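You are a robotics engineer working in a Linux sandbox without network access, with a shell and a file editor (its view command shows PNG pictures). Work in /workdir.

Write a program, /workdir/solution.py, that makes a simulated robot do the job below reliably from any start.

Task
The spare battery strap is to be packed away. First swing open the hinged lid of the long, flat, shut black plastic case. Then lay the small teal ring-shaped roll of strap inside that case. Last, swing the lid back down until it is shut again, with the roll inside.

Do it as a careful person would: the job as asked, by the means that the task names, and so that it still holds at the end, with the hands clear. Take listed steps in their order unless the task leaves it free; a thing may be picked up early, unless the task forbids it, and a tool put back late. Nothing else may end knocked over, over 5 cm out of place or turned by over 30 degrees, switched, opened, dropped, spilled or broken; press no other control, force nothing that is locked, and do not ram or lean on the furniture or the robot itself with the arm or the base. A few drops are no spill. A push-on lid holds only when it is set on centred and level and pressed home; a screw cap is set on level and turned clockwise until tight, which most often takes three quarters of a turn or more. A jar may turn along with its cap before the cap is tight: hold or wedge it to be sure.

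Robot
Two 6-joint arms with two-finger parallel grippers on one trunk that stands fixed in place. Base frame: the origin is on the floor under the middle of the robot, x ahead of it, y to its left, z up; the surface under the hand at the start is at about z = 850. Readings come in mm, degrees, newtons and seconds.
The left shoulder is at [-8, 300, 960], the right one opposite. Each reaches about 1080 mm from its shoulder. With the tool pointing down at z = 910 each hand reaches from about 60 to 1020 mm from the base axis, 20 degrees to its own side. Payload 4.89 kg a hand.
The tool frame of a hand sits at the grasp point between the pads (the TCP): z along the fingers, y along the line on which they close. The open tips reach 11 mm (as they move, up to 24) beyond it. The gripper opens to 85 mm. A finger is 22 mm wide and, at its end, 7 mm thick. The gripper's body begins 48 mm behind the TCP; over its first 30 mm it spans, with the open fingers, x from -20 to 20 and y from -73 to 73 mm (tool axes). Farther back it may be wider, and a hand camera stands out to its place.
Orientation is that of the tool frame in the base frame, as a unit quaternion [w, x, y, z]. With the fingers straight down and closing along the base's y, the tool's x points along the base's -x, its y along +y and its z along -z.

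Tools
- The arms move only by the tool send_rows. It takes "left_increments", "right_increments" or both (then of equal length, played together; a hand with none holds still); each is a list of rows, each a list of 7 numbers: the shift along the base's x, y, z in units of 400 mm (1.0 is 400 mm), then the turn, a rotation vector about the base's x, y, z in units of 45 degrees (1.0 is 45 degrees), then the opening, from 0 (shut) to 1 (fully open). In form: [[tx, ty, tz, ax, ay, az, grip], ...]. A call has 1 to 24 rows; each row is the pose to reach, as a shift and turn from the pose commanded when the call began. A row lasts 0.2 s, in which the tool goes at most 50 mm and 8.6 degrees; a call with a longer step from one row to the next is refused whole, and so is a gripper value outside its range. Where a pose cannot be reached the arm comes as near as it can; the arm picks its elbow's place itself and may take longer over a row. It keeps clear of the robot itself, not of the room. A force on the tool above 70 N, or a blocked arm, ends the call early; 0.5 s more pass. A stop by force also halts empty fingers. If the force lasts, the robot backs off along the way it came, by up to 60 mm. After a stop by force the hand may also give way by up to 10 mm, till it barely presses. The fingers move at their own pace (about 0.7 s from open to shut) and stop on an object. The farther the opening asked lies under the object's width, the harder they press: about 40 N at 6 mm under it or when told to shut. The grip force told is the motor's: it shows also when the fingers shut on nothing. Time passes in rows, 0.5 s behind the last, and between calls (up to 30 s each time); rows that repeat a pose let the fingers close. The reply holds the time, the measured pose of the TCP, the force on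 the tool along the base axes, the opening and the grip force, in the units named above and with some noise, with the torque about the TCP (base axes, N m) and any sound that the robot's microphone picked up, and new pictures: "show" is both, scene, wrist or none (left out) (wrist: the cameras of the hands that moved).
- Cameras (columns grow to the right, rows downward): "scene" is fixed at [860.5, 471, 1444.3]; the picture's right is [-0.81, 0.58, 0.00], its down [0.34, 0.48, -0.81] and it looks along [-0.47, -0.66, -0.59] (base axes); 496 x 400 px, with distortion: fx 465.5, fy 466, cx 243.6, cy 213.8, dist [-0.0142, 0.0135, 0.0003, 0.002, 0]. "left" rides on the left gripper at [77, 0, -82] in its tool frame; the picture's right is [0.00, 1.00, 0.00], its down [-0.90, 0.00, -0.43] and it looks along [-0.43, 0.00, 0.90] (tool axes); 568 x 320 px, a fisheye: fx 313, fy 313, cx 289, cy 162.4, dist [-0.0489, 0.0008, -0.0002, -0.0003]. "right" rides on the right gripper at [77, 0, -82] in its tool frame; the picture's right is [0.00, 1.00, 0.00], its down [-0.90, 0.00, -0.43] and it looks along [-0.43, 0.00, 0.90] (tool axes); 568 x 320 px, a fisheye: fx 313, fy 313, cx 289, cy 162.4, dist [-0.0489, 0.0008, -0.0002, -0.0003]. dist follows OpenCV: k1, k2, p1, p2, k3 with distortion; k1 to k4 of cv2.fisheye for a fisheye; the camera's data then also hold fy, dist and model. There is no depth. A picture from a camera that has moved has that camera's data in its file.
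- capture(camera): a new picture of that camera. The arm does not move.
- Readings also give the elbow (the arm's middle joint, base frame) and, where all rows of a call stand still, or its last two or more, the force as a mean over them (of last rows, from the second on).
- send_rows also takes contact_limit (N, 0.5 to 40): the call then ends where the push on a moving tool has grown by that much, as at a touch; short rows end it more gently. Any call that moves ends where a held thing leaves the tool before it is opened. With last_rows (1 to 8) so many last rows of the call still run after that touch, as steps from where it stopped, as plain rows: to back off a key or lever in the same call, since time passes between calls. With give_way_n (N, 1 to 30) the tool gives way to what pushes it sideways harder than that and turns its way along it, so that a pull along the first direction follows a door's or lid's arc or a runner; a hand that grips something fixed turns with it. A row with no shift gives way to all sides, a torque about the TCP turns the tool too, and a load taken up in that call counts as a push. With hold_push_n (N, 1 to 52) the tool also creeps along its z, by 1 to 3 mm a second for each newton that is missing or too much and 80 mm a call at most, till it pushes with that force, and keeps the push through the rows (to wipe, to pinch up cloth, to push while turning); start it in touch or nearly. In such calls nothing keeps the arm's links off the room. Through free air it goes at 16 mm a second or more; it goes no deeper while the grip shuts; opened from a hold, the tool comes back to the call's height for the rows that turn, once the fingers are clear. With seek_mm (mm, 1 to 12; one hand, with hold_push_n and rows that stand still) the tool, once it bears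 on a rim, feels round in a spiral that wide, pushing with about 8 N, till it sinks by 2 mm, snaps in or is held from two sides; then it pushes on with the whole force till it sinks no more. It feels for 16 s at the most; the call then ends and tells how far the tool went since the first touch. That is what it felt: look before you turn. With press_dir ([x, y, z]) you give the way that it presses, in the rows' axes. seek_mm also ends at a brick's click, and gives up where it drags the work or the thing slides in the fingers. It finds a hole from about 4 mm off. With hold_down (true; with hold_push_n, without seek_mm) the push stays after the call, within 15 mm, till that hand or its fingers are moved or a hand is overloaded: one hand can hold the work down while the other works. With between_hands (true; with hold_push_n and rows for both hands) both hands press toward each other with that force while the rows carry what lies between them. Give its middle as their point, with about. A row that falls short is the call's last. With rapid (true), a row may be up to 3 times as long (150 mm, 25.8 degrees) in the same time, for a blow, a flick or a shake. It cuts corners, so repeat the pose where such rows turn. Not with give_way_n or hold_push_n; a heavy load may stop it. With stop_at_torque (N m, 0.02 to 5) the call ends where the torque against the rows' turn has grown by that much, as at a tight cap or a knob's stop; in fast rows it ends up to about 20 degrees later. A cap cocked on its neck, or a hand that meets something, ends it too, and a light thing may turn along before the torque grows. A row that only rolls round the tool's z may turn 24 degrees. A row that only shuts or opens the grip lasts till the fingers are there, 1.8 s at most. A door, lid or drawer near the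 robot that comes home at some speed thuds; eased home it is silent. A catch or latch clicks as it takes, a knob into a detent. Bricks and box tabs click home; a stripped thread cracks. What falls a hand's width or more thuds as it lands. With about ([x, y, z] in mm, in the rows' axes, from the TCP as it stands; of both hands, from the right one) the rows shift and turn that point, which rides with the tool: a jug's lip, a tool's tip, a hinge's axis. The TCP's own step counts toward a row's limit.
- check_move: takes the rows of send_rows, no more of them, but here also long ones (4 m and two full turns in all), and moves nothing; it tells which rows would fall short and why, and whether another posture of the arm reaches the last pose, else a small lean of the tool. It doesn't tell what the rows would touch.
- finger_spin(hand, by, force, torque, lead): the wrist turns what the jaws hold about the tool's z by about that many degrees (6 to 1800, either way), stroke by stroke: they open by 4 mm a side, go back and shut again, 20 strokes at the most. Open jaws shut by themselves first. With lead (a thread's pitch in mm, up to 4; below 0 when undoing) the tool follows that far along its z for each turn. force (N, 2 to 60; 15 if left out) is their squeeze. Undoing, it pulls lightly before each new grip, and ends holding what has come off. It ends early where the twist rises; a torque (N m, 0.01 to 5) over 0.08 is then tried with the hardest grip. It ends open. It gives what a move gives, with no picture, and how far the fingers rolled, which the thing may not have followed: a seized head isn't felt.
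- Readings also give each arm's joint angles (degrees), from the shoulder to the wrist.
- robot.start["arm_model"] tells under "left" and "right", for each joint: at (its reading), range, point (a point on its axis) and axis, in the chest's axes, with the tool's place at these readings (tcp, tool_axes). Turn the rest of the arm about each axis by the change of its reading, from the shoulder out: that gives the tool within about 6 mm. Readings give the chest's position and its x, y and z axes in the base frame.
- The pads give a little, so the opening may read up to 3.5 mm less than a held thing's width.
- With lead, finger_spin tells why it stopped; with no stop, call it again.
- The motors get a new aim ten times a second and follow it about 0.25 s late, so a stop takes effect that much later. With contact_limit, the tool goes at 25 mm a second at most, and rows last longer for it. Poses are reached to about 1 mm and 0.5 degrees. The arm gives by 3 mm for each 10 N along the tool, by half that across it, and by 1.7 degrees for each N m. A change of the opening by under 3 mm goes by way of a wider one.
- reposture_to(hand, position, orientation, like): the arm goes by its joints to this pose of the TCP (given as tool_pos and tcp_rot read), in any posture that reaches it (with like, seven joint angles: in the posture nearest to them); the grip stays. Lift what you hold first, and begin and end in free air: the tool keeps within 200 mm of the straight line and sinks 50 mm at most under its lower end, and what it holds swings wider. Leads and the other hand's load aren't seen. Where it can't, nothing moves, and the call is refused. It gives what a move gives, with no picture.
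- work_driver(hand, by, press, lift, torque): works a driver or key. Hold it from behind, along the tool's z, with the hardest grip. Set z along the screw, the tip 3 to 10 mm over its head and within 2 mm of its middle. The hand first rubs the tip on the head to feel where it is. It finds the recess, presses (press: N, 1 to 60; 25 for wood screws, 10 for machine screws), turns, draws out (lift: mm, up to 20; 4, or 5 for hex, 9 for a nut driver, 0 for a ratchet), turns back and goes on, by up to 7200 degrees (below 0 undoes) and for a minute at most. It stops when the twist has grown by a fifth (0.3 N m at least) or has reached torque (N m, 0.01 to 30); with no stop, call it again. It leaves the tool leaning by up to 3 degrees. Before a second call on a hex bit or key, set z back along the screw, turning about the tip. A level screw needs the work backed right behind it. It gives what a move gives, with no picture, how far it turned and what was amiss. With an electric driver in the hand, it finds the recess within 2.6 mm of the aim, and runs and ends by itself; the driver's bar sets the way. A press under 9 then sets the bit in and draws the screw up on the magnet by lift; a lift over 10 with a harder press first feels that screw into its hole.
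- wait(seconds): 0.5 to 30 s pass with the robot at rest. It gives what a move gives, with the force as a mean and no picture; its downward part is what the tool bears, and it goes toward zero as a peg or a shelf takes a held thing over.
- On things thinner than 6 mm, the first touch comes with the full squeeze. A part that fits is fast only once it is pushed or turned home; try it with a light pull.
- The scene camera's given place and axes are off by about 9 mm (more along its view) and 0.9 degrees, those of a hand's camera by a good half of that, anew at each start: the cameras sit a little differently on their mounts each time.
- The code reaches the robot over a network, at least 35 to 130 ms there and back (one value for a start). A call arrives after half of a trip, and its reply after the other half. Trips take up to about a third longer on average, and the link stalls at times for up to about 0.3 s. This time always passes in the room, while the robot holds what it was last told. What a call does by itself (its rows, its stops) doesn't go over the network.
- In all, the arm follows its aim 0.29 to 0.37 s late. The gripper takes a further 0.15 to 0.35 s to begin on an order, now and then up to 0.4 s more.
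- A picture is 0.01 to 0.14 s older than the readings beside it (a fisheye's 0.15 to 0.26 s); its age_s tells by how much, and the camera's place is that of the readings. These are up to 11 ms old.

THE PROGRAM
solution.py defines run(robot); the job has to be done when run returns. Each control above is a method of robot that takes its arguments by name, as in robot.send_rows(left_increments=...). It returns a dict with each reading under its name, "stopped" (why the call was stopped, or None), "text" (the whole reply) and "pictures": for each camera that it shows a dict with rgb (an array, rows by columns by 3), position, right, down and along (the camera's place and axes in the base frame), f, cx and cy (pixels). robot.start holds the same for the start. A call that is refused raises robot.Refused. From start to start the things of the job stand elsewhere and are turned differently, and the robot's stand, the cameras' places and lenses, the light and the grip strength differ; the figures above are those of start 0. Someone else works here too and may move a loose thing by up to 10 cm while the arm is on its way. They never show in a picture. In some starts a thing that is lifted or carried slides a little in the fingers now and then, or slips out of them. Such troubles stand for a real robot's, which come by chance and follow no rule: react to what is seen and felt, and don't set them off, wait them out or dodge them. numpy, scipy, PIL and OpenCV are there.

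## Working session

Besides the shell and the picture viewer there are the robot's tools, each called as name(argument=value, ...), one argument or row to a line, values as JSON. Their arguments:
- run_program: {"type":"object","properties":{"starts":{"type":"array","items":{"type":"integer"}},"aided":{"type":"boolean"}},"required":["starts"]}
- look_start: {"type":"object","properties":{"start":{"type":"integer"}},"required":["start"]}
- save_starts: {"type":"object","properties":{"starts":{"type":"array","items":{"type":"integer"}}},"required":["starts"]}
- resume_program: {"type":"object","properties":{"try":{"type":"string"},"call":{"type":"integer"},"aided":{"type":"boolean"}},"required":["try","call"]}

Start 0 reads:
clock: 0.0
left_tool_pos: [378.4, 85.7, 1235.7]
left_tcp_rot: [0.0, 0.0, 1.0, 0.0]
left_wrist_force: [0.3, 0.9, 0.2]
left_wrist_torque: [-0.02, -0.01, -0.05]
left_grip_width: 85.3
left_grasp_force: 0.1
left_joint angles: [29.5, -5.2, 0.0, 81.3, 76.1, 90.0, 29.5]
left_elbow: [22.5, 432.7, 1380.3]
right_tool_pos: [478.5, -291.8, 1165.6]
right_tcp_rot: [0.0, 0.0, 1.0, 0.0]
right_wrist_force: [0.2, 0.5, 0.4]
right_wrist_torque: [0.04, 0.0, 0.02]
right_grip_width: 85.1
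right_grasp_force: 0.1
right_joint angles: [-0.8, -10.0, 0.0, 95.8, 85.7, 90.0, -0.8]
right_elbow: [-12.5, -411.6, 1377.9]
chest position: [-0.1, 0.1, 960.1]
chest axes: [[1.0, 0.0, 0.0], [0.0, 1.0, 0.0], [0.0, 0.0, 1.0]]
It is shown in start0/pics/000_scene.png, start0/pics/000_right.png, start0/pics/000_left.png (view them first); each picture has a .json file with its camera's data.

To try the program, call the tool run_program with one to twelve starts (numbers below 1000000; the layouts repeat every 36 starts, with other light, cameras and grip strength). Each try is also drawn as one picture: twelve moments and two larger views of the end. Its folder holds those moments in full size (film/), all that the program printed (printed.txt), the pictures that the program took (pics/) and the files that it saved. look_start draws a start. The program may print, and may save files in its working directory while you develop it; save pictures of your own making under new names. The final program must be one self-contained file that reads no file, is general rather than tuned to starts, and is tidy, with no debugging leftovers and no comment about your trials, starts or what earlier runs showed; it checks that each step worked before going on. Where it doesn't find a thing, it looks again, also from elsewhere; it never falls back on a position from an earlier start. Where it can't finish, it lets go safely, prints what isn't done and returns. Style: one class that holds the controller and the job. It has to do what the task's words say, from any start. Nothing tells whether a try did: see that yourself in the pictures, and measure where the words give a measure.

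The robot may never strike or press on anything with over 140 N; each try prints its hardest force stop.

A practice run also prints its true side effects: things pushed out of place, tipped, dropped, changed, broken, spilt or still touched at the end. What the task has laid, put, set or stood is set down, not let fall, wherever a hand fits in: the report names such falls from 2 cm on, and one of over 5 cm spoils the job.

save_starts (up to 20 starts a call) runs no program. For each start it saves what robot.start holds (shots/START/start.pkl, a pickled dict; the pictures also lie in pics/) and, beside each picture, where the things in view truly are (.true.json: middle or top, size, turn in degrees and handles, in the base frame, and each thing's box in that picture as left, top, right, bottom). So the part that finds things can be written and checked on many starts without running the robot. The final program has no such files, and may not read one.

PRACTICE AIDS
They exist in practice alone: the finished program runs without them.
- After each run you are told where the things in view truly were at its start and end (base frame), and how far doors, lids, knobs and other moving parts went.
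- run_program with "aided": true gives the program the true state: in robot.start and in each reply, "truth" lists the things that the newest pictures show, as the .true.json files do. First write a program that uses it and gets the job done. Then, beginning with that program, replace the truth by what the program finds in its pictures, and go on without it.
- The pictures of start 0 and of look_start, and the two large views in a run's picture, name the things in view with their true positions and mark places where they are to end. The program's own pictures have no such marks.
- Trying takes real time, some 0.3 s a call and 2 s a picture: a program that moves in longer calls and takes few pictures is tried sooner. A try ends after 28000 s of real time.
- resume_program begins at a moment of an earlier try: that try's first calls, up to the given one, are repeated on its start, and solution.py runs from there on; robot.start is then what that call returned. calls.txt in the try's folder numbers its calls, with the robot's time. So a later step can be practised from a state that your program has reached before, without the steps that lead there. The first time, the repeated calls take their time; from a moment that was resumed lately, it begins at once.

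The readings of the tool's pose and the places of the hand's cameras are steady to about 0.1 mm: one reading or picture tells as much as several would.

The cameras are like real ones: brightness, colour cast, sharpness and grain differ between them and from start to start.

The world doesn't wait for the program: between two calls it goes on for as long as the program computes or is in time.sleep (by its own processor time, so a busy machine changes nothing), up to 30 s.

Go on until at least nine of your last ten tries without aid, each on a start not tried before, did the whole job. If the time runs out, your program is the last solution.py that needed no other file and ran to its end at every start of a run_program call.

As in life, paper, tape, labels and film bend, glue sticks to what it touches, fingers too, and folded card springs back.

```bash
cd /workdir; ls -laR . | head -50; cat start0/pics/*.json; nproc; python3 -c "import cv2, scipy, numpy; print(cv2.__version__, scipy.__version__, numpy.__version__)"
```

```text
.:
total 16
drwxr-xr-x  4 agent agent 4096 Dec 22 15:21 .
drwxr-xr-x 22 root  root  4096 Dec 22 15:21 ..
drwxr-xr-x  2 agent agent 4096 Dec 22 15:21 pics
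drwxr-xr-x  3 agent agent 4096 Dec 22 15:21 start0

./pics:
total 8
drwxr-xr-x 2 agent agent 4096 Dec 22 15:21 .
drwxr-xr-x 4 agent agent 4096 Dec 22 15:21 ..

./start0:
total 12
drwxr-xr-x 3 agent agent 4096 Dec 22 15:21 .
drwxr-xr-x 4 agent agent 4096 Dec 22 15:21 ..
drwxr-xr-x 2 agent agent 4096 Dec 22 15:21 pics

./start0/pics:
total 852
drwxr-xr-x 2 agent agent   4096 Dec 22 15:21 .
drwxr-xr-x 3 agent agent   4096 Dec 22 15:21 ..
-rw-r--r-- 1 agent agent    271 Jan  1  1970 000_left.json
-rw-r--r-- 1 agent agent 280941 Jan  1  1970 000_left.png
-rw-r--r-- 1 agent agent    273 Jan  1  1970 000_right.json
-rw-r--r-- 1 agent agent 252324 Jan  1  1970 000_right.png
-rw-r--r-- 1 agent agent    272 Jan  1  1970 000_scene.json
-rw-r--r-- 1 agent agent 312831 Jan  1  1970 000_scene.png
{"position": [301.4, 85.4, 1317.8], "right": [0.0011, 1.0, -0.0007], "down": [0.9025, -0.0006, 0.4306], "along": [0.4306, -0.001, -0.9025], "f": 313.0, "cx": 289.0, "cy": 162.4, "fy": 313.0, "dist": [-0.0489, 0.0008, -0.0002, -0.0003], "model": "fisheye", "age_s": 0.201}{"position": [402.0, -291.6, 1246.9], "right": [0.0012, 1.0, -0.0006], "down": [0.9024, -0.0009, 0.4308], "along": [0.4308, -0.0011, -0.9024], "f": 313.0, "cx": 289.0, "cy": 162.4, "fy": 313.0, "dist": [-0.0489, 0.0008, -0.0002, -0.0003], "model": "fisheye", "age_s": 0.22}{"position": [860.5, 471.0, 1444.3], "right": [-0.8134, 0.5817, 0.0], "down": [0.341, 0.4769, -0.8101], "along": [-0.4712, -0.6589, -0.5863], "f": 465.5, "cx": 243.6, "cy": 213.8, "fy": 466.0, "dist": [-0.0142, 0.0135, 0.0003, 0.002, 0], "model": "radial", "age_s": 0.092}2
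4.12.0 1.16.1 2.3.5
```

View /workdir/start0/pics/000_scene.png

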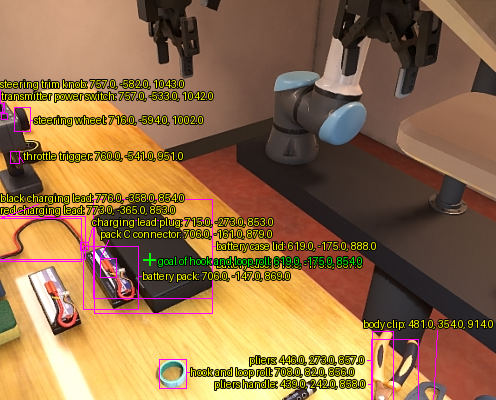

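View /workdir/start0/pics/000_right.png

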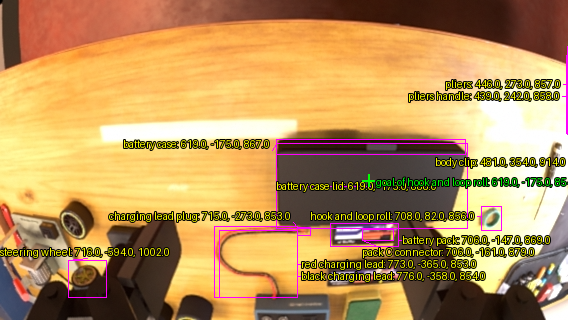

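View /workdir/start0/pics/000_left.png

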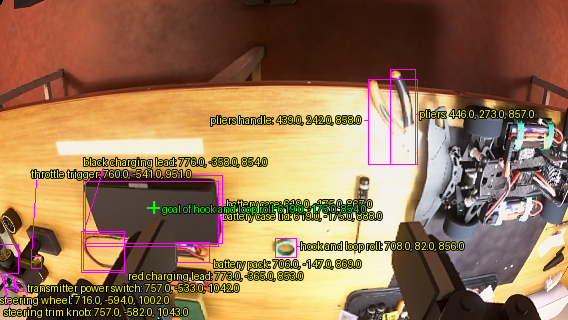

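save_starts(
  starts=[0,1,2,3,4,5,6,7,8,9,10,11,12,13,14,15,16,17,18,19],
)

```text
shots/0: start.pkl, pics/000_scene.true.json, pics/000_right.true.json, pics/000_left.true.json
shots/1: start.pkl, pics/000_scene.true.json, pics/000_right.true.json, pics/000_left.true.json
shots/2: start.pkl, pics/000_scene.true.json, pics/000_right.true.json, pics/000_left.true.json
shots/3: start.pkl, pics/000_scene.true.json, pics/000_right.true.json, pics/000_left.true.json
shots/4: start.pkl, pics/000_scene.true.json, pics/000_right.true.json, pics/000_left.true.json
shots/5: start.pkl, pics/000_scene.true.json, pics/000_right.true.json, pics/000_left.true.json
shots/6: start.pkl, pics/000_scene.true.json, pics/000_right.true.json, pics/000_left.true.json
shots/7: start.pkl, pics/000_scene.true.json, pics/000_right.true.json, pics/000_left.true.json
shots/8: start.pkl, pics/000_scene.true.json, pics/000_right.true.json, pics/000_left.true.json
shots/9: start.pkl, pics/000_scene.true.json, pics/000_right.true.json, pics/000_left.true.json
shots/10: start.pkl, pics/000_scene.true.json, pics/000_right.true.json, pics/000_left.true.json
shots/11: start.pkl, pics/000_scene.true.json, pics/000_right.true.json, pics/000_left.true.json
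shots/12: start.pkl, pics/000_scene.true.json, pics/000_right.true.json, pics/000_left.true.json
shots/13: start.pkl, pics/000_scene.true.json, pics/000_right.true.json, pics/000_left.true.json
shots/14: start.pkl, pics/000_scene.true.json, pics/000_right.true.json, pics/000_left.true.json
shots/15: start.pkl, pics/000_scene.true.json, pics/000_right.true.json, pics/000_left.true.json
shots/16: start.pkl, pics/000_scene.true.json, pics/000_right.true.json, pics/000_left.true.json
shots/17: start.pkl, pics/000_scene.true.json, pics/000_right.true.json, pics/000_left.true.json
shots/18: start.pkl, pics/000_scene.true.json, pics/000_right.true.json, pics/000_left.true.json
shots/19: start.pkl, pics/000_scene.true.json, pics/000_right.true.json, pics/000_left.true.json
```

```bash
cd /workdir; ls shots/0 shots/0/pics; cat shots/0/pics/000_right.true.json; python3 -c "
import pickle
d=pickle.load(open('shots/0/start.pkl','rb'))
for k,v in d.items():
    if k=='pictures':
        for c,p in v.items():
            print(c,{a:(b.shape if hasattr(b,'shape') else b) for a,b in p.items()})
    else: print(k,':',v)
"
```

```text
shots/0:
pics
start.pkl

shots/0/pics:
000_left.json
000_left.png
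000_left.true.json
000_right.json
000_right.png
000_right.true.json
000_scene.json
000_scene.png
000_scene.true.json
{"time_s": 0.0, "things": [{"name": "battery case lid", "centre": [619.0, -175.0, 888.0], "handles": [[554.0, -175.0, 887.0]], "moves": "turns", "axis": [0.0, 1.0, 0.0], "pivot": [678.0, -175.0, 887.0], "now": -0.0, "shut_open": [0.0, 92.0], "box": [276, 143, 467, 228]}, {"name": "hook and loop roll", "centre": [708.0, 82.0, 856.0], "size": [38.0, 38.0, 12.0], "yaw": -74.0, "tilt": 0, "foot_top_z": [850.0, 862.0], "box": [481, 206, 501, 230]}, {"name": "battery case", "top": [619.0, -175.0, 854.0], "size": [256.0, 106.0], "yaw": -90.0}, {"name": "battery case", "centre": [619.0, -175.0, 867.0], "size": [270.0, 118.0, 34.0], "yaw": -90.0, "tilt": 0, "foot_top_z": [850.0, 884.0], "box": [276, 139, 465, 154]}, {"name": "pack C connector", "centre": [706.0, -161.0, 879.0], "moves": "turns", "axis": [-1.0, 0.0, 0.0], "pivot": [706.0, -134.0, 880.0], "now": -0.0, "shut_open": [0.0, 40.0], "box": [362, 229, 393, 240]}, {"name": "transmitter power switch", "centre": [757.0, -533.0, 1042.0], "handles": [[757.0, -533.0, 1043.0]], "moves": "slides", "axis": [0.0, -1.0, 0.0], "now": 0.0, "shut_open": [0.0, 8.0]}, {"name": "charging lead plug", "centre": [715.0, -273.0, 853.0], "size": [14.0, 6.0, 20.0], "yaw": 0.0, "tilt": 90, "foot_top_z": [850.0, 856.0], "box": [297, 227, 310, 235]}, {"name": "battery pack", "centre": [706.0, -147.0, 869.0], "size": [163.0, 47.0, 38.0], "yaw": -90.0, "tilt": 0, "foot_top_z": [850.0, 888.0], "box": [330, 223, 398, 246]}, {"name": "pliers handle", "centre": [439.0, 242.0, 858.0], "moves": "turns", "axis": [0.0, 0.0, 1.0], "pivot": [488.0, 284.0, 857.0], "now": 0.0, "shut_open": [0.0, 32.0], "box": [566, 55, 587, 133]}, {"name": "steering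 wheel", "centre": [716.0, -594.0, 1002.0], "handles": [[715.0, -594.0, 1002.0]], "moves": "turns", "axis": [1.0, 0.0, 0.0], "pivot": [730.0, -594.0, 1002.0], "now": 0.0, "shut_open": [0.0, 35.0], "box": [68, 260, 106, 297]}, {"name": "steering trim knob", "centre": [757.0, -582.0, 1043.0], "handles": [[757.0, -582.0, 1045.0]], "moves": "turns", "axis": [0.0, 0.0, -1.0], "pivot": [757.0, -582.0, 1036.0], "now": -0.0, "shut_open": [-90.0, 90.0]}, {"name": "pliers", "centre": [446.0, 273.0, 857.0], "size": [164.0, 37.0, 15.0], "yaw": -153.0, "tilt": 0, "foot_top_z": [850.0, 865.0], "box": [567, 46, 596, 134]}, {"name": "body clip", "centre": [481.0, 354.0, 914.0], "size": [7.0, 2.0, 25.0], "yaw": -65.0, "tilt": 90, "foot_top_z": [913.0, 915.0], "box": [612, 118, 615, 131]}, {"name": "throttle trigger", "centre": [760.0, -541.0, 951.0], "handles": [[760.0, -538.0, 945.0]], "moves": "turns", "axis": [-1.0, 0.0, 0.0], "pivot": [760.0, -544.0, 972.0], "now": -0.0, "shut_open": [0.0, 24.0]}, {"name": "red charging lead", "centre": [773.0, -365.0, 853.0], "corners": [[871.0, -323.0, 864.0], [712.0, -283.0, 853.0], [723.0, -392.0, 852.0], [796.0, -414.0, 852.0]], "top_z": 864.0, "box": [214, 226, 297, 297]}, {"name": "black charging lead", "centre": [776.0, -358.0, 854.0], "corners": [[872.0, -316.0, 864.0], [719.0, -283.0, 853.0], [730.0, -392.0, 852.0], [797.0, -406.0, 852.0]], "top_z": 864.0, "box": [219, 230, 297, 297]}]}stopped : None
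text : clock: 0.0
left_tool_pos: [378.4, 85.7, 1235.7]
left_tcp_rot: [0.0, 0.0, 1.0, 0.0]
left_wrist_force: [0.3, 0.9, 0.2]
left_wrist_torque: [-0.02, -0.01, -0.05]
left_grip_width: 85.3
left_grasp_force: 0.1
left_joint angles: [29.5, -5.2, 0.0, 81.3, 76.1, 90.0, 29.5]
left_elbow: [22.5, 432.7, 1380.3]
right_tool_pos: [478.5, -291.8, 1165.6]
right_tcp_rot: [0.0, 0.0, 1.0, 0.0]
right_wrist_force: [0.2, 0.5, 0.4]
right_wrist_torque: [0.04, 0.0, 0.02]
right_grip_width: 85.1
right_grasp_force: 0.1
right_joint angles: [-0.8, -10.0, 0.0, 95.8, 85.7, 90.0, -0.8]
right_elbow: [-12.5, -411.6, 1377.9]
chest position: [-0.1, 0.1, 960.1]
chest axes: [[1.0, 0.0, 0.0], [0.0, 1.0, 0.0], [0.0, 0.0, 1.0]]
clock : 0.0
left_tool_pos : [378.4, 85.7, 1235.7]
left_tcp_rot : [0.0, 0.0, 1.0, 0.0]
left_wrist_force : [0.3, 0.9, 0.2]
left_wrist_torque : [-0.02, -0.01, -0.05]
left_grip_width : 85.3
left_grasp_force : 0.1
left_joint angles : [29.5, -5.2, 0.0, 81.3, 76.1, 90.0, 29.5]
left_elbow : [22.5, 432.7, 1380.3]
right_tool_pos : [478.5, -291.8, 1165.6]
right_tcp_rot : [0.0, 0.0, 1.0, 0.0]
right_wrist_force : [0.2, 0.5, 0.4]
right_wrist_torque : [0.04, 0.0, 0.02]
right_grip_width : 85.1
right_grasp_force : 0.1
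right_joint angles : [-0.8, -10.0, 0.0, 95.8, 85.7, 90.0, -0.8]
right_elbow : [-12.5, -411.6, 1377.9]
chest position : [-0.1, 0.1, 960.1]
chest axes : [[1.0, 0.0, 0.0], [0.0, 1.0, 0.0], [0.0, 0.0, 1.0]]
scene {'position': (3,), 'right': (3,), 'down': (3,), 'along': (3,), 'f': 465.5, 'cx': 243.6, 'cy': 213.8, 'fy': 466.0, 'dist': (5,), 'model': 'radial', 'age_s': 0.092, 'rgb': (400, 496, 3)}
right {'position': (3,), 'right': (3,), 'down': (3,), 'along': (3,), 'f': 313.0, 'cx': 289.0, 'cy': 162.4, 'fy': 313.0, 'dist': (4,), 'model': 'fisheye', 'age_s': 0.22, 'rgb': (320, 568, 3)}
left {'position': (3,), 'right': (3,), 'down': (3,), 'along': (3,), 'f': 313.0, 'cx': 289.0, 'cy': 162.4, 'fy': 313.0, 'dist': (4,), 'model': 'fisheye', 'age_s': 0.201, 'rgb': (320, 568, 3)}
arm_model : {'left': {'at': [29.52, -5.23, 0.0, 81.3, 76.07, 89.99, 29.52], 'range': [[-170.0, 170.0], [-95.0, 112.0], [0.0, 0.0], [2.0, 164.0], [-66.0, 273.0], [-170.0, 170.0], [-175.0, 175.0]], 'point': [[60.0, 420.0, 0.0], [-8.0, 299.9, 0.0], [-8.0, 299.9, 0.0], [22.9, 433.0, 423.2], [354.0, 245.5, 517.6], [291.4, 135.0, 517.6], [378.4, 85.7, 417.6]], 'axis': [[0.0, 0.0, -1.0], [0.4927, 0.8702, 0.0], [0.0, 0.0, 0.0], [0.4927, 0.8702, 0.0], [-0.4927, -0.8702, 0.0], [0.8702, -0.4927, -0.0001], [0.0001, 0.0001, 1.0]], 'slides': [False, False, False, False, False, False, False], 'tcp': [378.4, 85.7, 275.5], 'tool_axes': [[-1.0, 0.0, 0.0001], [0.0, 1.0, -0.0001], [-0.0001, -0.0001, -1.0]]}, 'right': {'at': [-0.8, -10.05, 0.0, 95.79, 85.75, 89.99, -0.79], 'range': [[-170.0, 170.0], [-95.0, 112.0], [0.0, 0.0], [2.0, 164.0], [-66.0, 273.0], [-170.0, 170.0], [-175.0, 175.0]], 'point': [[60.0, -420.0, 0.0], [61.9, -282.0, 0.0], [61.9, -282.0, 0.0], [-14.0, -412.0, 418.5], [376.8, -417.4, 447.6], [378.6, -290.4, 447.6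], [478.6, -291.8, 347.6]], 'axis': [[0.0, 0.0, 1.0], [0.0139, 0.9999, 0.0], [0.0, 0.0, 0.0], [0.0139, 0.9999, 0.0], [-0.0139, -0.9999, 0.0], [-0.9999, 0.0139, -0.0001], [0.0001, 0.0001, -1.0]], 'slides': [False, False, False, False, False, False, False], 'tcp': [478.6, -291.8, 205.6], 'tool_axes': [[-1.0, 0.0001, -0.0001], [0.0001, 1.0, 0.0001], [0.0001, 0.0001, -1.0]]}}
```

save_starts(
  starts=[20,21,22,23,24,25,26,27,28,29,30,31,32,33,34,35],
)

```text
shots/20: start.pkl, pics/000_scene.true.json, pics/000_right.true.json, pics/000_left.true.json
shots/21: start.pkl, pics/000_scene.true.json, pics/000_right.true.json, pics/000_left.true.json
shots/22: start.pkl, pics/000_scene.true.json, pics/000_right.true.json, pics/000_left.true.json
shots/23: start.pkl, pics/000_scene.true.json, pics/000_right.true.json, pics/000_left.true.json
shots/24: start.pkl, pics/000_scene.true.json, pics/000_right.true.json, pics/000_left.true.json
shots/25: start.pkl, pics/000_scene.true.json, pics/000_right.true.json, pics/000_left.true.json
shots/26: start.pkl, pics/000_scene.true.json, pics/000_right.true.json, pics/000_left.true.json
shots/27: start.pkl, pics/000_scene.true.json, pics/000_right.true.json, pics/000_left.true.json
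shots/28: start.pkl, pics/000_scene.true.json, pics/000_right.true.json, pics/000_left.true.json
shots/29: start.pkl, pics/000_scene.true.json, pics/000_right.true.json, pics/000_left.true.json
shots/30: start.pkl, pics/000_scene.true.json, pics/000_right.true.json, pics/000_left.true.json
shots/31: start.pkl, pics/000_scene.true.json, pics/000_right.true.json, pics/000_left.true.json
shots/32: start.pkl, pics/000_scene.true.json, pics/000_right.true.json, pics/000_left.true.json
shots/33: start.pkl, pics/000_scene.true.json, pics/000_right.true.json, pics/000_left.true.json
shots/34: start.pkl, pics/000_scene.true.json, pics/000_right.true.json, pics/000_left.true.json
shots/35: start.pkl, pics/000_scene.true.json, pics/000_right.true.json, pics/000_left.true.json
```

```bash
cd /workdir; mkdir -p dev; cat > dev/common.py <<'E'
import pickle, json, glob, numpy as np
def load(s):
    return pickle.load(open(f'/workdir/shots/{s}/start.pkl','rb'))
def truth(s):
    out={}
    for c in ('scene','left','right'):
        for t in json.load(open(f'/workdir/shots/{s}/pics/000_{c}.true.json'))['things']:
            k=t['name']+('_in' if 'top' in t else '')
            out.setdefault(k,dict(t,seen=[]))
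            if 'box' in t: out[k]['seen'].append(c)
    return out
E
cd dev; python3 -c "
from common import *
for s in range(36):
    d=load(s);t=truth(s)
    c=t.get('battery case');l=t.get('battery case lid');r=t.get('hook and loop roll')
    print(s,'case',c and (c['centre'],c['size'],c['yaw']),'lid',l and (l['handles'],l['pivot'],l['shut_open']),'roll',r and (r['centre'],r['size'],r['seen']))
for s in range(36):
    d=load(s)
    print(s,d['left_tool_pos'],d['right_tool_pos'],d['left_tcp_rot'],d['chest position'],d['pictures']['scene']['position'],d['pictures']['scene']['rgb'].shape,d['pictures']['left']['rgb'].shape,d['pictures']['left']['f'],d['pictures']['left'].get('model'),d['pictures']['scene'].get('model'))
"
```

```text
0 case ([619.0, -175.0, 867.0], [270.0, 118.0, 34.0], -90.0) lid ([[554.0, -175.0, 887.0]], [678.0, -175.0, 887.0], [0.0, 92.0]) roll ([708.0, 82.0, 856.0], [38.0, 38.0, 12.0], ['scene', 'left', 'right'])
1 case None lid ([[604.0, -175.0, 887.0]], [728.0, -175.0, 887.0], [0.0, 92.0]) roll ([687.0, 47.0, 856.0], [38.0, 38.0, 12.0], ['scene', 'left', 'right'])
2 case None lid ([[604.0, -175.0, 887.0]], [728.0, -175.0, 887.0], [0.0, 92.0]) roll ([917.0, 2.0, 856.0], [38.0, 38.0, 12.0], ['scene', 'left'])
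3 case None lid ([[504.0, -175.0, 887.0]], [628.0, -175.0, 887.0], [0.0, 92.0]) roll ([894.0, 52.0, 856.0], [38.0, 38.0, 12.0], ['scene', 'left', 'right'])
4 case None lid ([[504.0, -225.0, 887.0]], [628.0, -225.0, 887.0], [0.0, 92.0]) roll ([809.0, -10.0, 856.0], [38.0, 38.0, 12.0], ['scene', 'left', 'right'])
5 case ([619.0, -175.0, 867.0], [270.0, 118.0, 34.0], -90.0) lid ([[554.0, -175.0, 887.0]], [678.0, -175.0, 887.0], [0.0, 92.0]) roll ([879.0, 108.0, 856.0], [38.0, 38.0, 12.0], ['scene', 'left', 'right'])
6 case ([569.0, -225.0, 867.0], [270.0, 118.0, 34.0], -90.0) lid ([[504.0, -225.0, 887.0]], [628.0, -225.0, 887.0], [0.0, 92.0]) roll ([627.0, -49.0, 856.0], [38.0, 38.0, 12.0], ['scene', 'left', 'right'])
7 case None lid ([[604.0, -175.0, 887.0]], [728.0, -175.0, 887.0], [0.0, 92.0]) roll ([993.0, 153.0, 856.0], [38.0, 38.0, 12.0], ['scene', 'left', 'right'])
8 case ([619.0, -125.0, 867.0], [270.0, 118.0, 34.0], -90.0) lid ([[554.0, -125.0, 887.0]], [678.0, -125.0, 887.0], [0.0, 92.0]) roll ([713.0, 137.0, 856.0], [38.0, 38.0, 12.0], ['scene', 'left', 'right'])
9 case ([569.0, -175.0, 867.0], [270.0, 118.0, 34.0], -90.0) lid ([[504.0, -175.0, 887.0]], [628.0, -175.0, 887.0], [0.0, 92.0]) roll ([816.0, -9.0, 856.0], [38.0, 38.0, 12.0], ['scene', 'left'])
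10 case ([669.0, -125.0, 867.0], [270.0, 118.0, 34.0], -90.0) lid ([[604.0, -125.0, 887.0]], [728.0, -125.0, 887.0], [0.0, 92.0]) roll ([771.0, 172.0, 856.0], [38.0, 38.0, 12.0], ['scene', 'left', 'right'])
11 case ([619.0, -175.0, 867.0], [270.0, 118.0, 34.0], -90.0) lid ([[554.0, -175.0, 887.0]], [678.0, -175.0, 887.0], [0.0, 92.0]) roll ([566.0, 131.0, 856.0], [38.0, 38.0, 12.0], ['scene', 'left', 'right'])
12 case ([619.0, -125.0, 867.0], [270.0, 118.0, 34.0], -90.0) lid ([[554.0, -125.0, 887.0]], [678.0, -125.0, 887.0], [0.0, 92.0]) roll ([798.0, 143.0, 856.0], [38.0, 38.0, 12.0], ['scene', 'left', 'right'])
13 case ([569.0, -175.0, 867.0], [270.0, 118.0, 34.0], -90.0) lid ([[504.0, -175.0, 887.0]], [628.0, -175.0, 887.0], [0.0, 92.0]) roll ([698.0, -12.0, 856.0], [38.0, 38.0, 12.0], ['scene', 'left', 'right'])
14 case ([669.0, -125.0, 867.0], [270.0, 118.0, 34.0], -90.0) lid ([[604.0, -125.0, 887.0]], [728.0, -125.0, 887.0], [0.0, 92.0]) roll ([804.0, 218.0, 856.0], [38.0, 38.0, 12.0], ['scene', 'left', 'right'])
15 case ([619.0, -175.0, 867.0], [270.0, 118.0, 34.0], -90.0) lid ([[554.0, -175.0, 887.0]], [678.0, -175.0, 887.0], [0.0, 92.0]) roll ([592.0, 110.0, 856.0], [38.0, 38.0, 12.0], ['scene', 'left', 'right'])
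16 case ([569.0, -225.0, 867.0], [270.0, 118.0, 34.0], -90.0) lid ([[504.0, -225.0, 887.0]], [628.0, -225.0, 887.0], [0.0, 92.0]) roll ([538.0, 23.0, 856.0], [38.0, 38.0, 12.0], ['scene', 'left', 'right'])
17 case ([569.0, -125.0, 867.0], [270.0, 118.0, 34.0], -90.0) lid ([[504.0, -125.0, 887.0]], [628.0, -125.0, 887.0], [0.0, 92.0]) roll ([626.0, 105.0, 856.0], [38.0, 38.0, 12.0], ['scene', 'left', 'right'])
18 case ([619.0, -225.0, 867.0], [270.0, 118.0, 34.0], -90.0) lid ([[554.0, -225.0, 887.0]], [678.0, -225.0, 887.0], [0.0, 92.0]) roll ([771.0, 0.0, 856.0], [38.0, 38.0, 12.0], ['scene', 'left', 'right'])
19 case ([569.0, -225.0, 867.0], [270.0, 118.0, 34.0], -90.0) lid ([[504.0, -225.0, 887.0]], [628.0, -225.0, 887.0], [0.0, 92.0]) roll ([557.0, 221.0, 856.0], [38.0, 38.0, 12.0], ['scene', 'left', 'right'])
20 case ([669.0, -175.0, 867.0], [270.0, 118.0, 34.0], -90.0) lid ([[604.0, -175.0, 887.0]], [728.0, -175.0, 887.0], [0.0, 92.0]) roll ([921.0, -14.0, 856.0], [38.0, 38.0, 12.0], ['scene', 'left', 'right'])
21 case ([619.0, -175.0, 867.0], [270.0, 118.0, 34.0], -90.0) lid ([[554.0, -175.0, 887.0]], [678.0, -175.0, 887.0], [0.0, 92.0]) roll ([710.0, 118.0, 856.0], [38.0, 38.0, 12.0], ['scene', 'left', 'right'])
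22 case ([569.0, -225.0, 867.0], [270.0, 118.0, 34.0], -90.0) lid ([[504.0, -225.0, 887.0]], [628.0, -225.0, 887.0], [0.0, 92.0]) roll ([922.0, 56.0, 856.0], [38.0, 38.0, 12.0], ['scene', 'left'])
23 case ([569.0, -175.0, 867.0], [270.0, 118.0, 34.0], -90.0) lid ([[504.0, -175.0, 887.0]], [628.0, -175.0, 887.0], [0.0, 92.0]) roll ([709.0, 128.0, 856.0], [38.0, 38.0, 12.0], ['scene', 'left', 'right'])
24 case None lid ([[604.0, -125.0, 887.0]], [728.0, -125.0, 887.0], [0.0, 92.0]) roll ([949.0, 173.0, 856.0], [38.0, 38.0, 12.0], ['scene', 'left', 'right'])
25 case ([619.0, -175.0, 867.0], [270.0, 118.0, 34.0], -90.0) lid ([[554.0, -175.0, 887.0]], [678.0, -175.0, 887.0], [0.0, 92.0]) roll ([949.0, 143.0, 856.0], [38.0, 38.0, 12.0], ['scene', 'left'])
26 case ([669.0, -175.0, 867.0], [270.0, 118.0, 34.0], -90.0) lid ([[604.0, -175.0, 887.0]], [728.0, -175.0, 887.0], [0.0, 92.0]) roll ([790.0, 276.0, 856.0], [38.0, 38.0, 12.0], ['scene', 'left', 'right'])
27 case ([619.0, -125.0, 867.0], [270.0, 118.0, 34.0], -90.0) lid ([[554.0, -125.0, 887.0]], [678.0, -125.0, 887.0], [0.0, 92.0]) roll ([755.0, 142.0, 856.0], [38.0, 38.0, 12.0], ['scene', 'left', 'right'])
28 case ([569.0, -175.0, 867.0], [270.0, 118.0, 34.0], -90.0) lid ([[504.0, -175.0, 887.0]], [628.0, -175.0, 887.0], [0.0, 92.0]) roll ([833.0, 33.0, 856.0], [38.0, 38.0, 12.0], ['scene', 'left', 'right'])
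29 case None lid ([[504.0, -175.0, 887.0]], [628.0, -175.0, 887.0], [0.0, 92.0]) roll ([604.0, 70.0, 856.0], [38.0, 38.0, 12.0], ['scene', 'left', 'right'])
30 case ([669.0, -225.0, 867.0], [270.0, 118.0, 34.0], -90.0) lid ([[604.0, -225.0, 887.0]], [728.0, -225.0, 887.0], [0.0, 92.0]) roll ([704.0, 0.0, 856.0], [38.0, 38.0, 12.0], ['scene', 'left', 'right'])
31 case ([569.0, -225.0, 867.0], [270.0, 118.0, 34.0], -90.0) lid ([[504.0, -225.0, 887.0]], [628.0, -225.0, 887.0], [0.0, 92.0]) roll ([745.0, 102.0, 856.0], [38.0, 38.0, 12.0], ['scene', 'left', 'right'])
32 case ([619.0, -175.0, 867.0], [270.0, 118.0, 34.0], -90.0) lid ([[554.0, -175.0, 887.0]], [678.0, -175.0, 887.0], [0.0, 92.0]) roll ([919.0, 21.0, 856.0], [38.0, 38.0, 12.0], ['scene', 'left'])
33 case ([669.0, -175.0, 867.0], [270.0, 118.0, 34.0], -90.0) lid ([[604.0, -175.0, 887.0]], [728.0, -175.0, 887.0], [0.0, 92.0]) roll ([906.0, 103.0, 856.0], [38.0, 38.0, 12.0], ['scene', 'left', 'right'])
34 case None lid ([[604.0, -175.0, 887.0]], [728.0, -175.0, 887.0], [0.0, 92.0]) roll ([650.0, 156.0, 856.0], [38.0, 38.0, 12.0], ['scene', 'left', 'right'])
35 case ([619.0, -225.0, 867.0], [270.0, 118.0, 34.0], -90.0) lid ([[554.0, -225.0, 887.0]], [678.0, -225.0, 887.0], [0.0, 92.0]) roll ([598.0, 13.0, 856.0], [38.0, 38.0, 12.0], ['scene', 'left', 'right'])
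0 [378.4, 85.7, 1235.7] [478.5, -291.8, 1165.6] [0.0, 0.0, 1.0, 0.0] [-0.1, 0.1, 960.1] [ 860.5  471.  1444.3] (400, 496, 3) (320, 568, 3) 313.0 fisheye radial
1 [543.3, 137.5, 1158.9] [512.8, -345.7, 1222.9] [0.0, 0.0, 1.0, 0.0] [0.0, -0.1, 960.1] [ 520.2 -912.5 1829.5] (400, 496, 3) (320, 568, 3) 313.0 fisheye radial
2 [535.2, 166.6, 1142.0] [484.2, -377.9, 1188.7] [0.0, 0.0, 1.0, 0.0] [-0.2, -0.0, 960.0] [ 641.  -761.4 1502.3] (400, 496, 3) (320, 568, 3) 313.0 fisheye radial
3 [537.5, 158.5, 1159.5] [540.2, -427.4, 1169.4] [0.0, 0.0, 1.0, 0.0] [0.0, 0.0, 959.9] [ 304.1  305.9 1722.6] (400, 496, 3) (320, 568, 3) 313.0 fisheye radial
4 [464.9, 92.2, 1146.9] [494.6, -458.5, 1160.5] [0.0, 0.0, 1.0, 0.0] [-0.1, 0.1, 960.0] [ 121.2 -439.8 1691.9] (400, 496, 3) (320, 568, 3) 313.0 fisheye radial
5 [383.0, 62.5, 1235.0] [583.1, -399.1, 1189.9] [0.0, 0.0, 1.0, 0.0] [-0.1, -0.0, 960.0] [ 101.3 -485.1 1638.5] (400, 496, 3) (320, 568, 3) 313.0 fisheye radial
6 [474.0, 13.4, 1171.3] [445.7, -417.8, 1148.6] [0.0, 0.0, 1.0, 0.0] [0.1, 0.0, 959.9] [ 465.6 -758.1 1531.1] (400, 496, 3) (320, 568, 3) 313.0 fisheye radial
7 [544.8, 131.7, 1150.7] [522.2, -379.1, 1200.1] [0.0, 0.0, 1.0, 0.0] [-0.0, 0.1, 960.0] [ 718.8 -834.7 1535.7] (400, 496, 3) (320, 568, 3) 313.0 fisheye radial
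8 [455.4, 132.7, 1216.5] [506.4, -240.8, 1159.8] [0.0, 0.0, 1.0, 0.0] [-0.0, 0.1, 960.1] [ 196.3  546.3 1414.1] (400, 496, 3) (320, 568, 3) 313.0 fisheye radial
9 [466.8, 83.9, 1201.0] [471.6, -302.6, 1221.2] [0.0, 0.0, 1.0, 0.0] [0.2, 0.1, 959.8] [ 541.7 -592.  1680.4] (400, 496, 3) (320, 568, 3) 313.0 fisheye radial
10 [531.5, 177.5, 1178.2] [495.4, -262.3, 1196.4] [0.0, 0.0, 1.0, 0.0] [0.1, 0.1, 960.0] [ 565.5 -653.2 1523.5] (400, 496, 3) (320, 568, 3) 313.0 fisheye radial
11 [464.4, 96.2, 1184.0] [448.8, -335.7, 1167.0] [0.0, 0.0, 1.0, 0.0] [-0.1, -0.1, 960.0] [ 733.6  368.6 1640.7] (400, 496, 3) (320, 568, 3) 313.0 fisheye radial
12 [573.5, 238.4, 1164.3] [506.9, -239.5, 1163.6] [0.0, 0.0, 1.0, 0.0] [-0.1, 0.1, 959.9] [ 733.   480.3 1638.7] (400, 496, 3) (320, 568, 3) 313.0 fisheye radial
13 [461.7, 109.2, 1171.6] [461.5, -318.0, 1221.6] [0.0, 0.0, 1.0, 0.0] [-0.0, 0.0, 960.0] [ 135.3 -622.9 1453.7] (400, 496, 3) (320, 568, 3) 313.0 fisheye radial
14 [455.6, 131.5, 1201.9] [491.2, -269.9, 1169.0] [0.0, 0.0, 1.0, 0.0] [0.2, -0.1, 960.2] [ 767.3  526.  1626.1] (400, 496, 3) (320, 568, 3) 313.0 fisheye radial
15 [453.8, 138.0, 1200.5] [477.7, -293.4, 1174.7] [0.0, 0.0, 1.0, 0.0] [-0.1, -0.1, 959.9] [ 720.3  384.2 1648.5] (400, 496, 3) (320, 568, 3) 313.0 fisheye radial
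16 [384.7, 51.4, 1198.1] [541.5, -381.5, 1221.1] [0.0, 0.0, 1.0, 0.0] [-0.1, -0.1, 960.1] [ 381.7 -781.9 1491. ] (400, 496, 3) (320, 568, 3) 313.0 fisheye radial
17 [526.8, 191.2, 1203.9] [502.2, -249.5, 1233.6] [0.0, 0.0, 1.0, 0.0] [0.0, 0.2, 959.9] [ 112.5 -404.1 1645.7] (400, 496, 3) (320, 568, 3) 313.0 fisheye radial
18 [379.7, 79.9, 1231.7] [427.4, -362.7, 1231.6] [0.0, 0.0, 1.0, 0.0] [-0.1, -0.0, 960.1] [ 491.6 -684.5 1596.5] (400, 496, 3) (320, 568, 3) 313.0 fisheye radial
19 [471.0, 56.9, 1149.1] [482.0, -286.3, 1148.0] [0.0, 0.0, 1.0, 0.0] [-0.0, 0.0, 959.9] [ 672.6 -594.9 1651.8] (400, 496, 3) (320, 568, 3) 313.0 fisheye radial
20 [384.2, 55.1, 1219.3] [562.0, -361.4, 1202.6] [0.0, 0.0, 1.0, 0.0] [-0.0, 0.0, 959.9] [ 687.1  713.8 1829.4] (400, 496, 3) (320, 568, 3) 313.0 fisheye radial
21 [536.8, 161.4, 1165.1] [486.1, -279.1, 1183.2] [0.0, 0.0, 1.0, 0.0] [-0.0, 0.0, 960.0] [ 672.6 -539.  1655. ] (400, 496, 3) (320, 568, 3) 313.0 fisheye radial
22 [469.2, 68.3, 1130.9] [497.8, -353.2, 1220.0] [0.0, 0.0, 1.0, 0.0] [0.1, 0.1, 959.9] [ 943.8  547.4 1466.4] (400, 496, 3) (320, 568, 3) 313.0 fisheye radial
23 [461.4, 109.8, 1188.2] [487.9, -373.1, 1130.8] [0.0, 0.0, 1.0, 0.0] [-0.1, -0.1, 960.0] [  88.7 -400.8 1683.2] (400, 496, 3) (320, 568, 3) 313.0 fisheye radial
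24 [513.6, 224.7, 1132.1] [509.0, -235.1, 1229.7] [0.0, 0.0, 1.0, 0.0] [0.1, 0.0, 960.1] [ 366.4 -623.2 1540.1] (400, 496, 3) (320, 568, 3) 313.0 fisheye radial
25 [528.7, 186.6, 1186.3] [476.8, -294.6, 1186.8] [0.0, 0.0, 1.0, 0.0] [-0.0, 0.0, 960.0] [  632.3 -1096.2  1673.5] (400, 496, 3) (320, 568, 3) 313.0 fisheye radial
26 [373.6, 105.4, 1236.0] [483.6, -283.4, 1186.4] [0.0, 0.0, 1.0, 0.0] [0.1, -0.1, 959.9] [ 699.3  472.3 1732.4] (400, 496, 3) (320, 568, 3) 313.0 fisheye radial
27 [456.0, 130.7, 1181.8] [476.0, -295.8, 1212.7] [0.0, 0.0, 1.0, 0.0] [0.2, -0.0, 959.9] [ 467.9 -726.1 1476.7] (400, 496, 3) (320, 568, 3) 313.0 fisheye radial
28 [384.2, 56.6, 1205.5] [431.2, -358.1, 1233.9] [0.0, 0.0, 1.0, 0.0] [0.3, -0.2, 960.0] [  412.6 -1074.3  1744. ] (400, 496, 3) (320, 568, 3) 313.0 fisheye radial
29 [547.4, 120.4, 1142.1] [603.9, -385.0, 1132.6] [0.0, 0.0, 1.0, 0.0] [-0.1, -0.1, 960.1] [ 222.   320.5 1624.8] (400, 496, 3) (320, 568, 3) 313.0 fisheye radial
30 [472.6, 39.9, 1170.1] [499.4, -385.8, 1224.3] [0.0, 0.0, 1.0, 0.0] [0.1, 0.0, 960.0] [  288.3 -1027.   1705.8] (400, 496, 3) (320, 568, 3) 313.0 fisheye radial
31 [386.3, 35.9, 1206.7] [510.9, -374.2, 1153.7] [0.0, 0.0, 1.0, 0.0] [-0.0, 0.2, 960.0] [ 559.3  444.8 1635. ] (400, 496, 3) (320, 568, 3) 313.0 fisheye radial
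32 [468.4, 75.2, 1162.0] [531.9, -309.3, 1172.0] [0.0, 0.0, 1.0, 0.0] [-0.1, 0.0, 960.1] [ 984.3 -746.7 1442.7] (400, 496, 3) (320, 568, 3) 313.0 fisheye radial
33 [378.4, 85.0, 1221.1] [545.9, -322.6, 1205.6] [0.0, 0.0, 1.0, 0.0] [-0.2, -0.0, 960.0] [ 106.2 -577.4 1442.1] (400, 496, 3) (320, 568, 3) 313.0 fisheye radial
34 [455.1, 133.8, 1187.5] [602.3, -434.7, 1166.7] [0.0, 0.0, 1.0, 0.0] [0.1, 0.0, 960.0] [ 676.8 -794.4 1479.2] (400, 496, 3) (320, 568, 3) 313.0 fisheye radial
35 [385.3, 47.7, 1219.6] [493.6, -375.9, 1210.5] [0.0, 0.0, 1.0, 0.0] [0.1, -0.1, 960.0] [ 614.9  405.3 1575.1] (400, 496, 3) (320, 568, 3) 313.0 fisheye radial
```

```bash
cd /workdir/dev; python3 -c "
from common import *
import cv2
def mont(ims,n):
    rows=[np.hstack(ims[i:i+n]) for i in range(0,len(ims),n)]
    return np.vstack(rows)
for c in ('scene','right','left'):
    ims=[load(s)['pictures'][c]['rgb'] for s in range(12)]
    cv2.imwrite(f'm_{c}.png',mont(ims,3 if c!='scene' else 4)[:,:,::-1])
"
```

```text
(no output)
```

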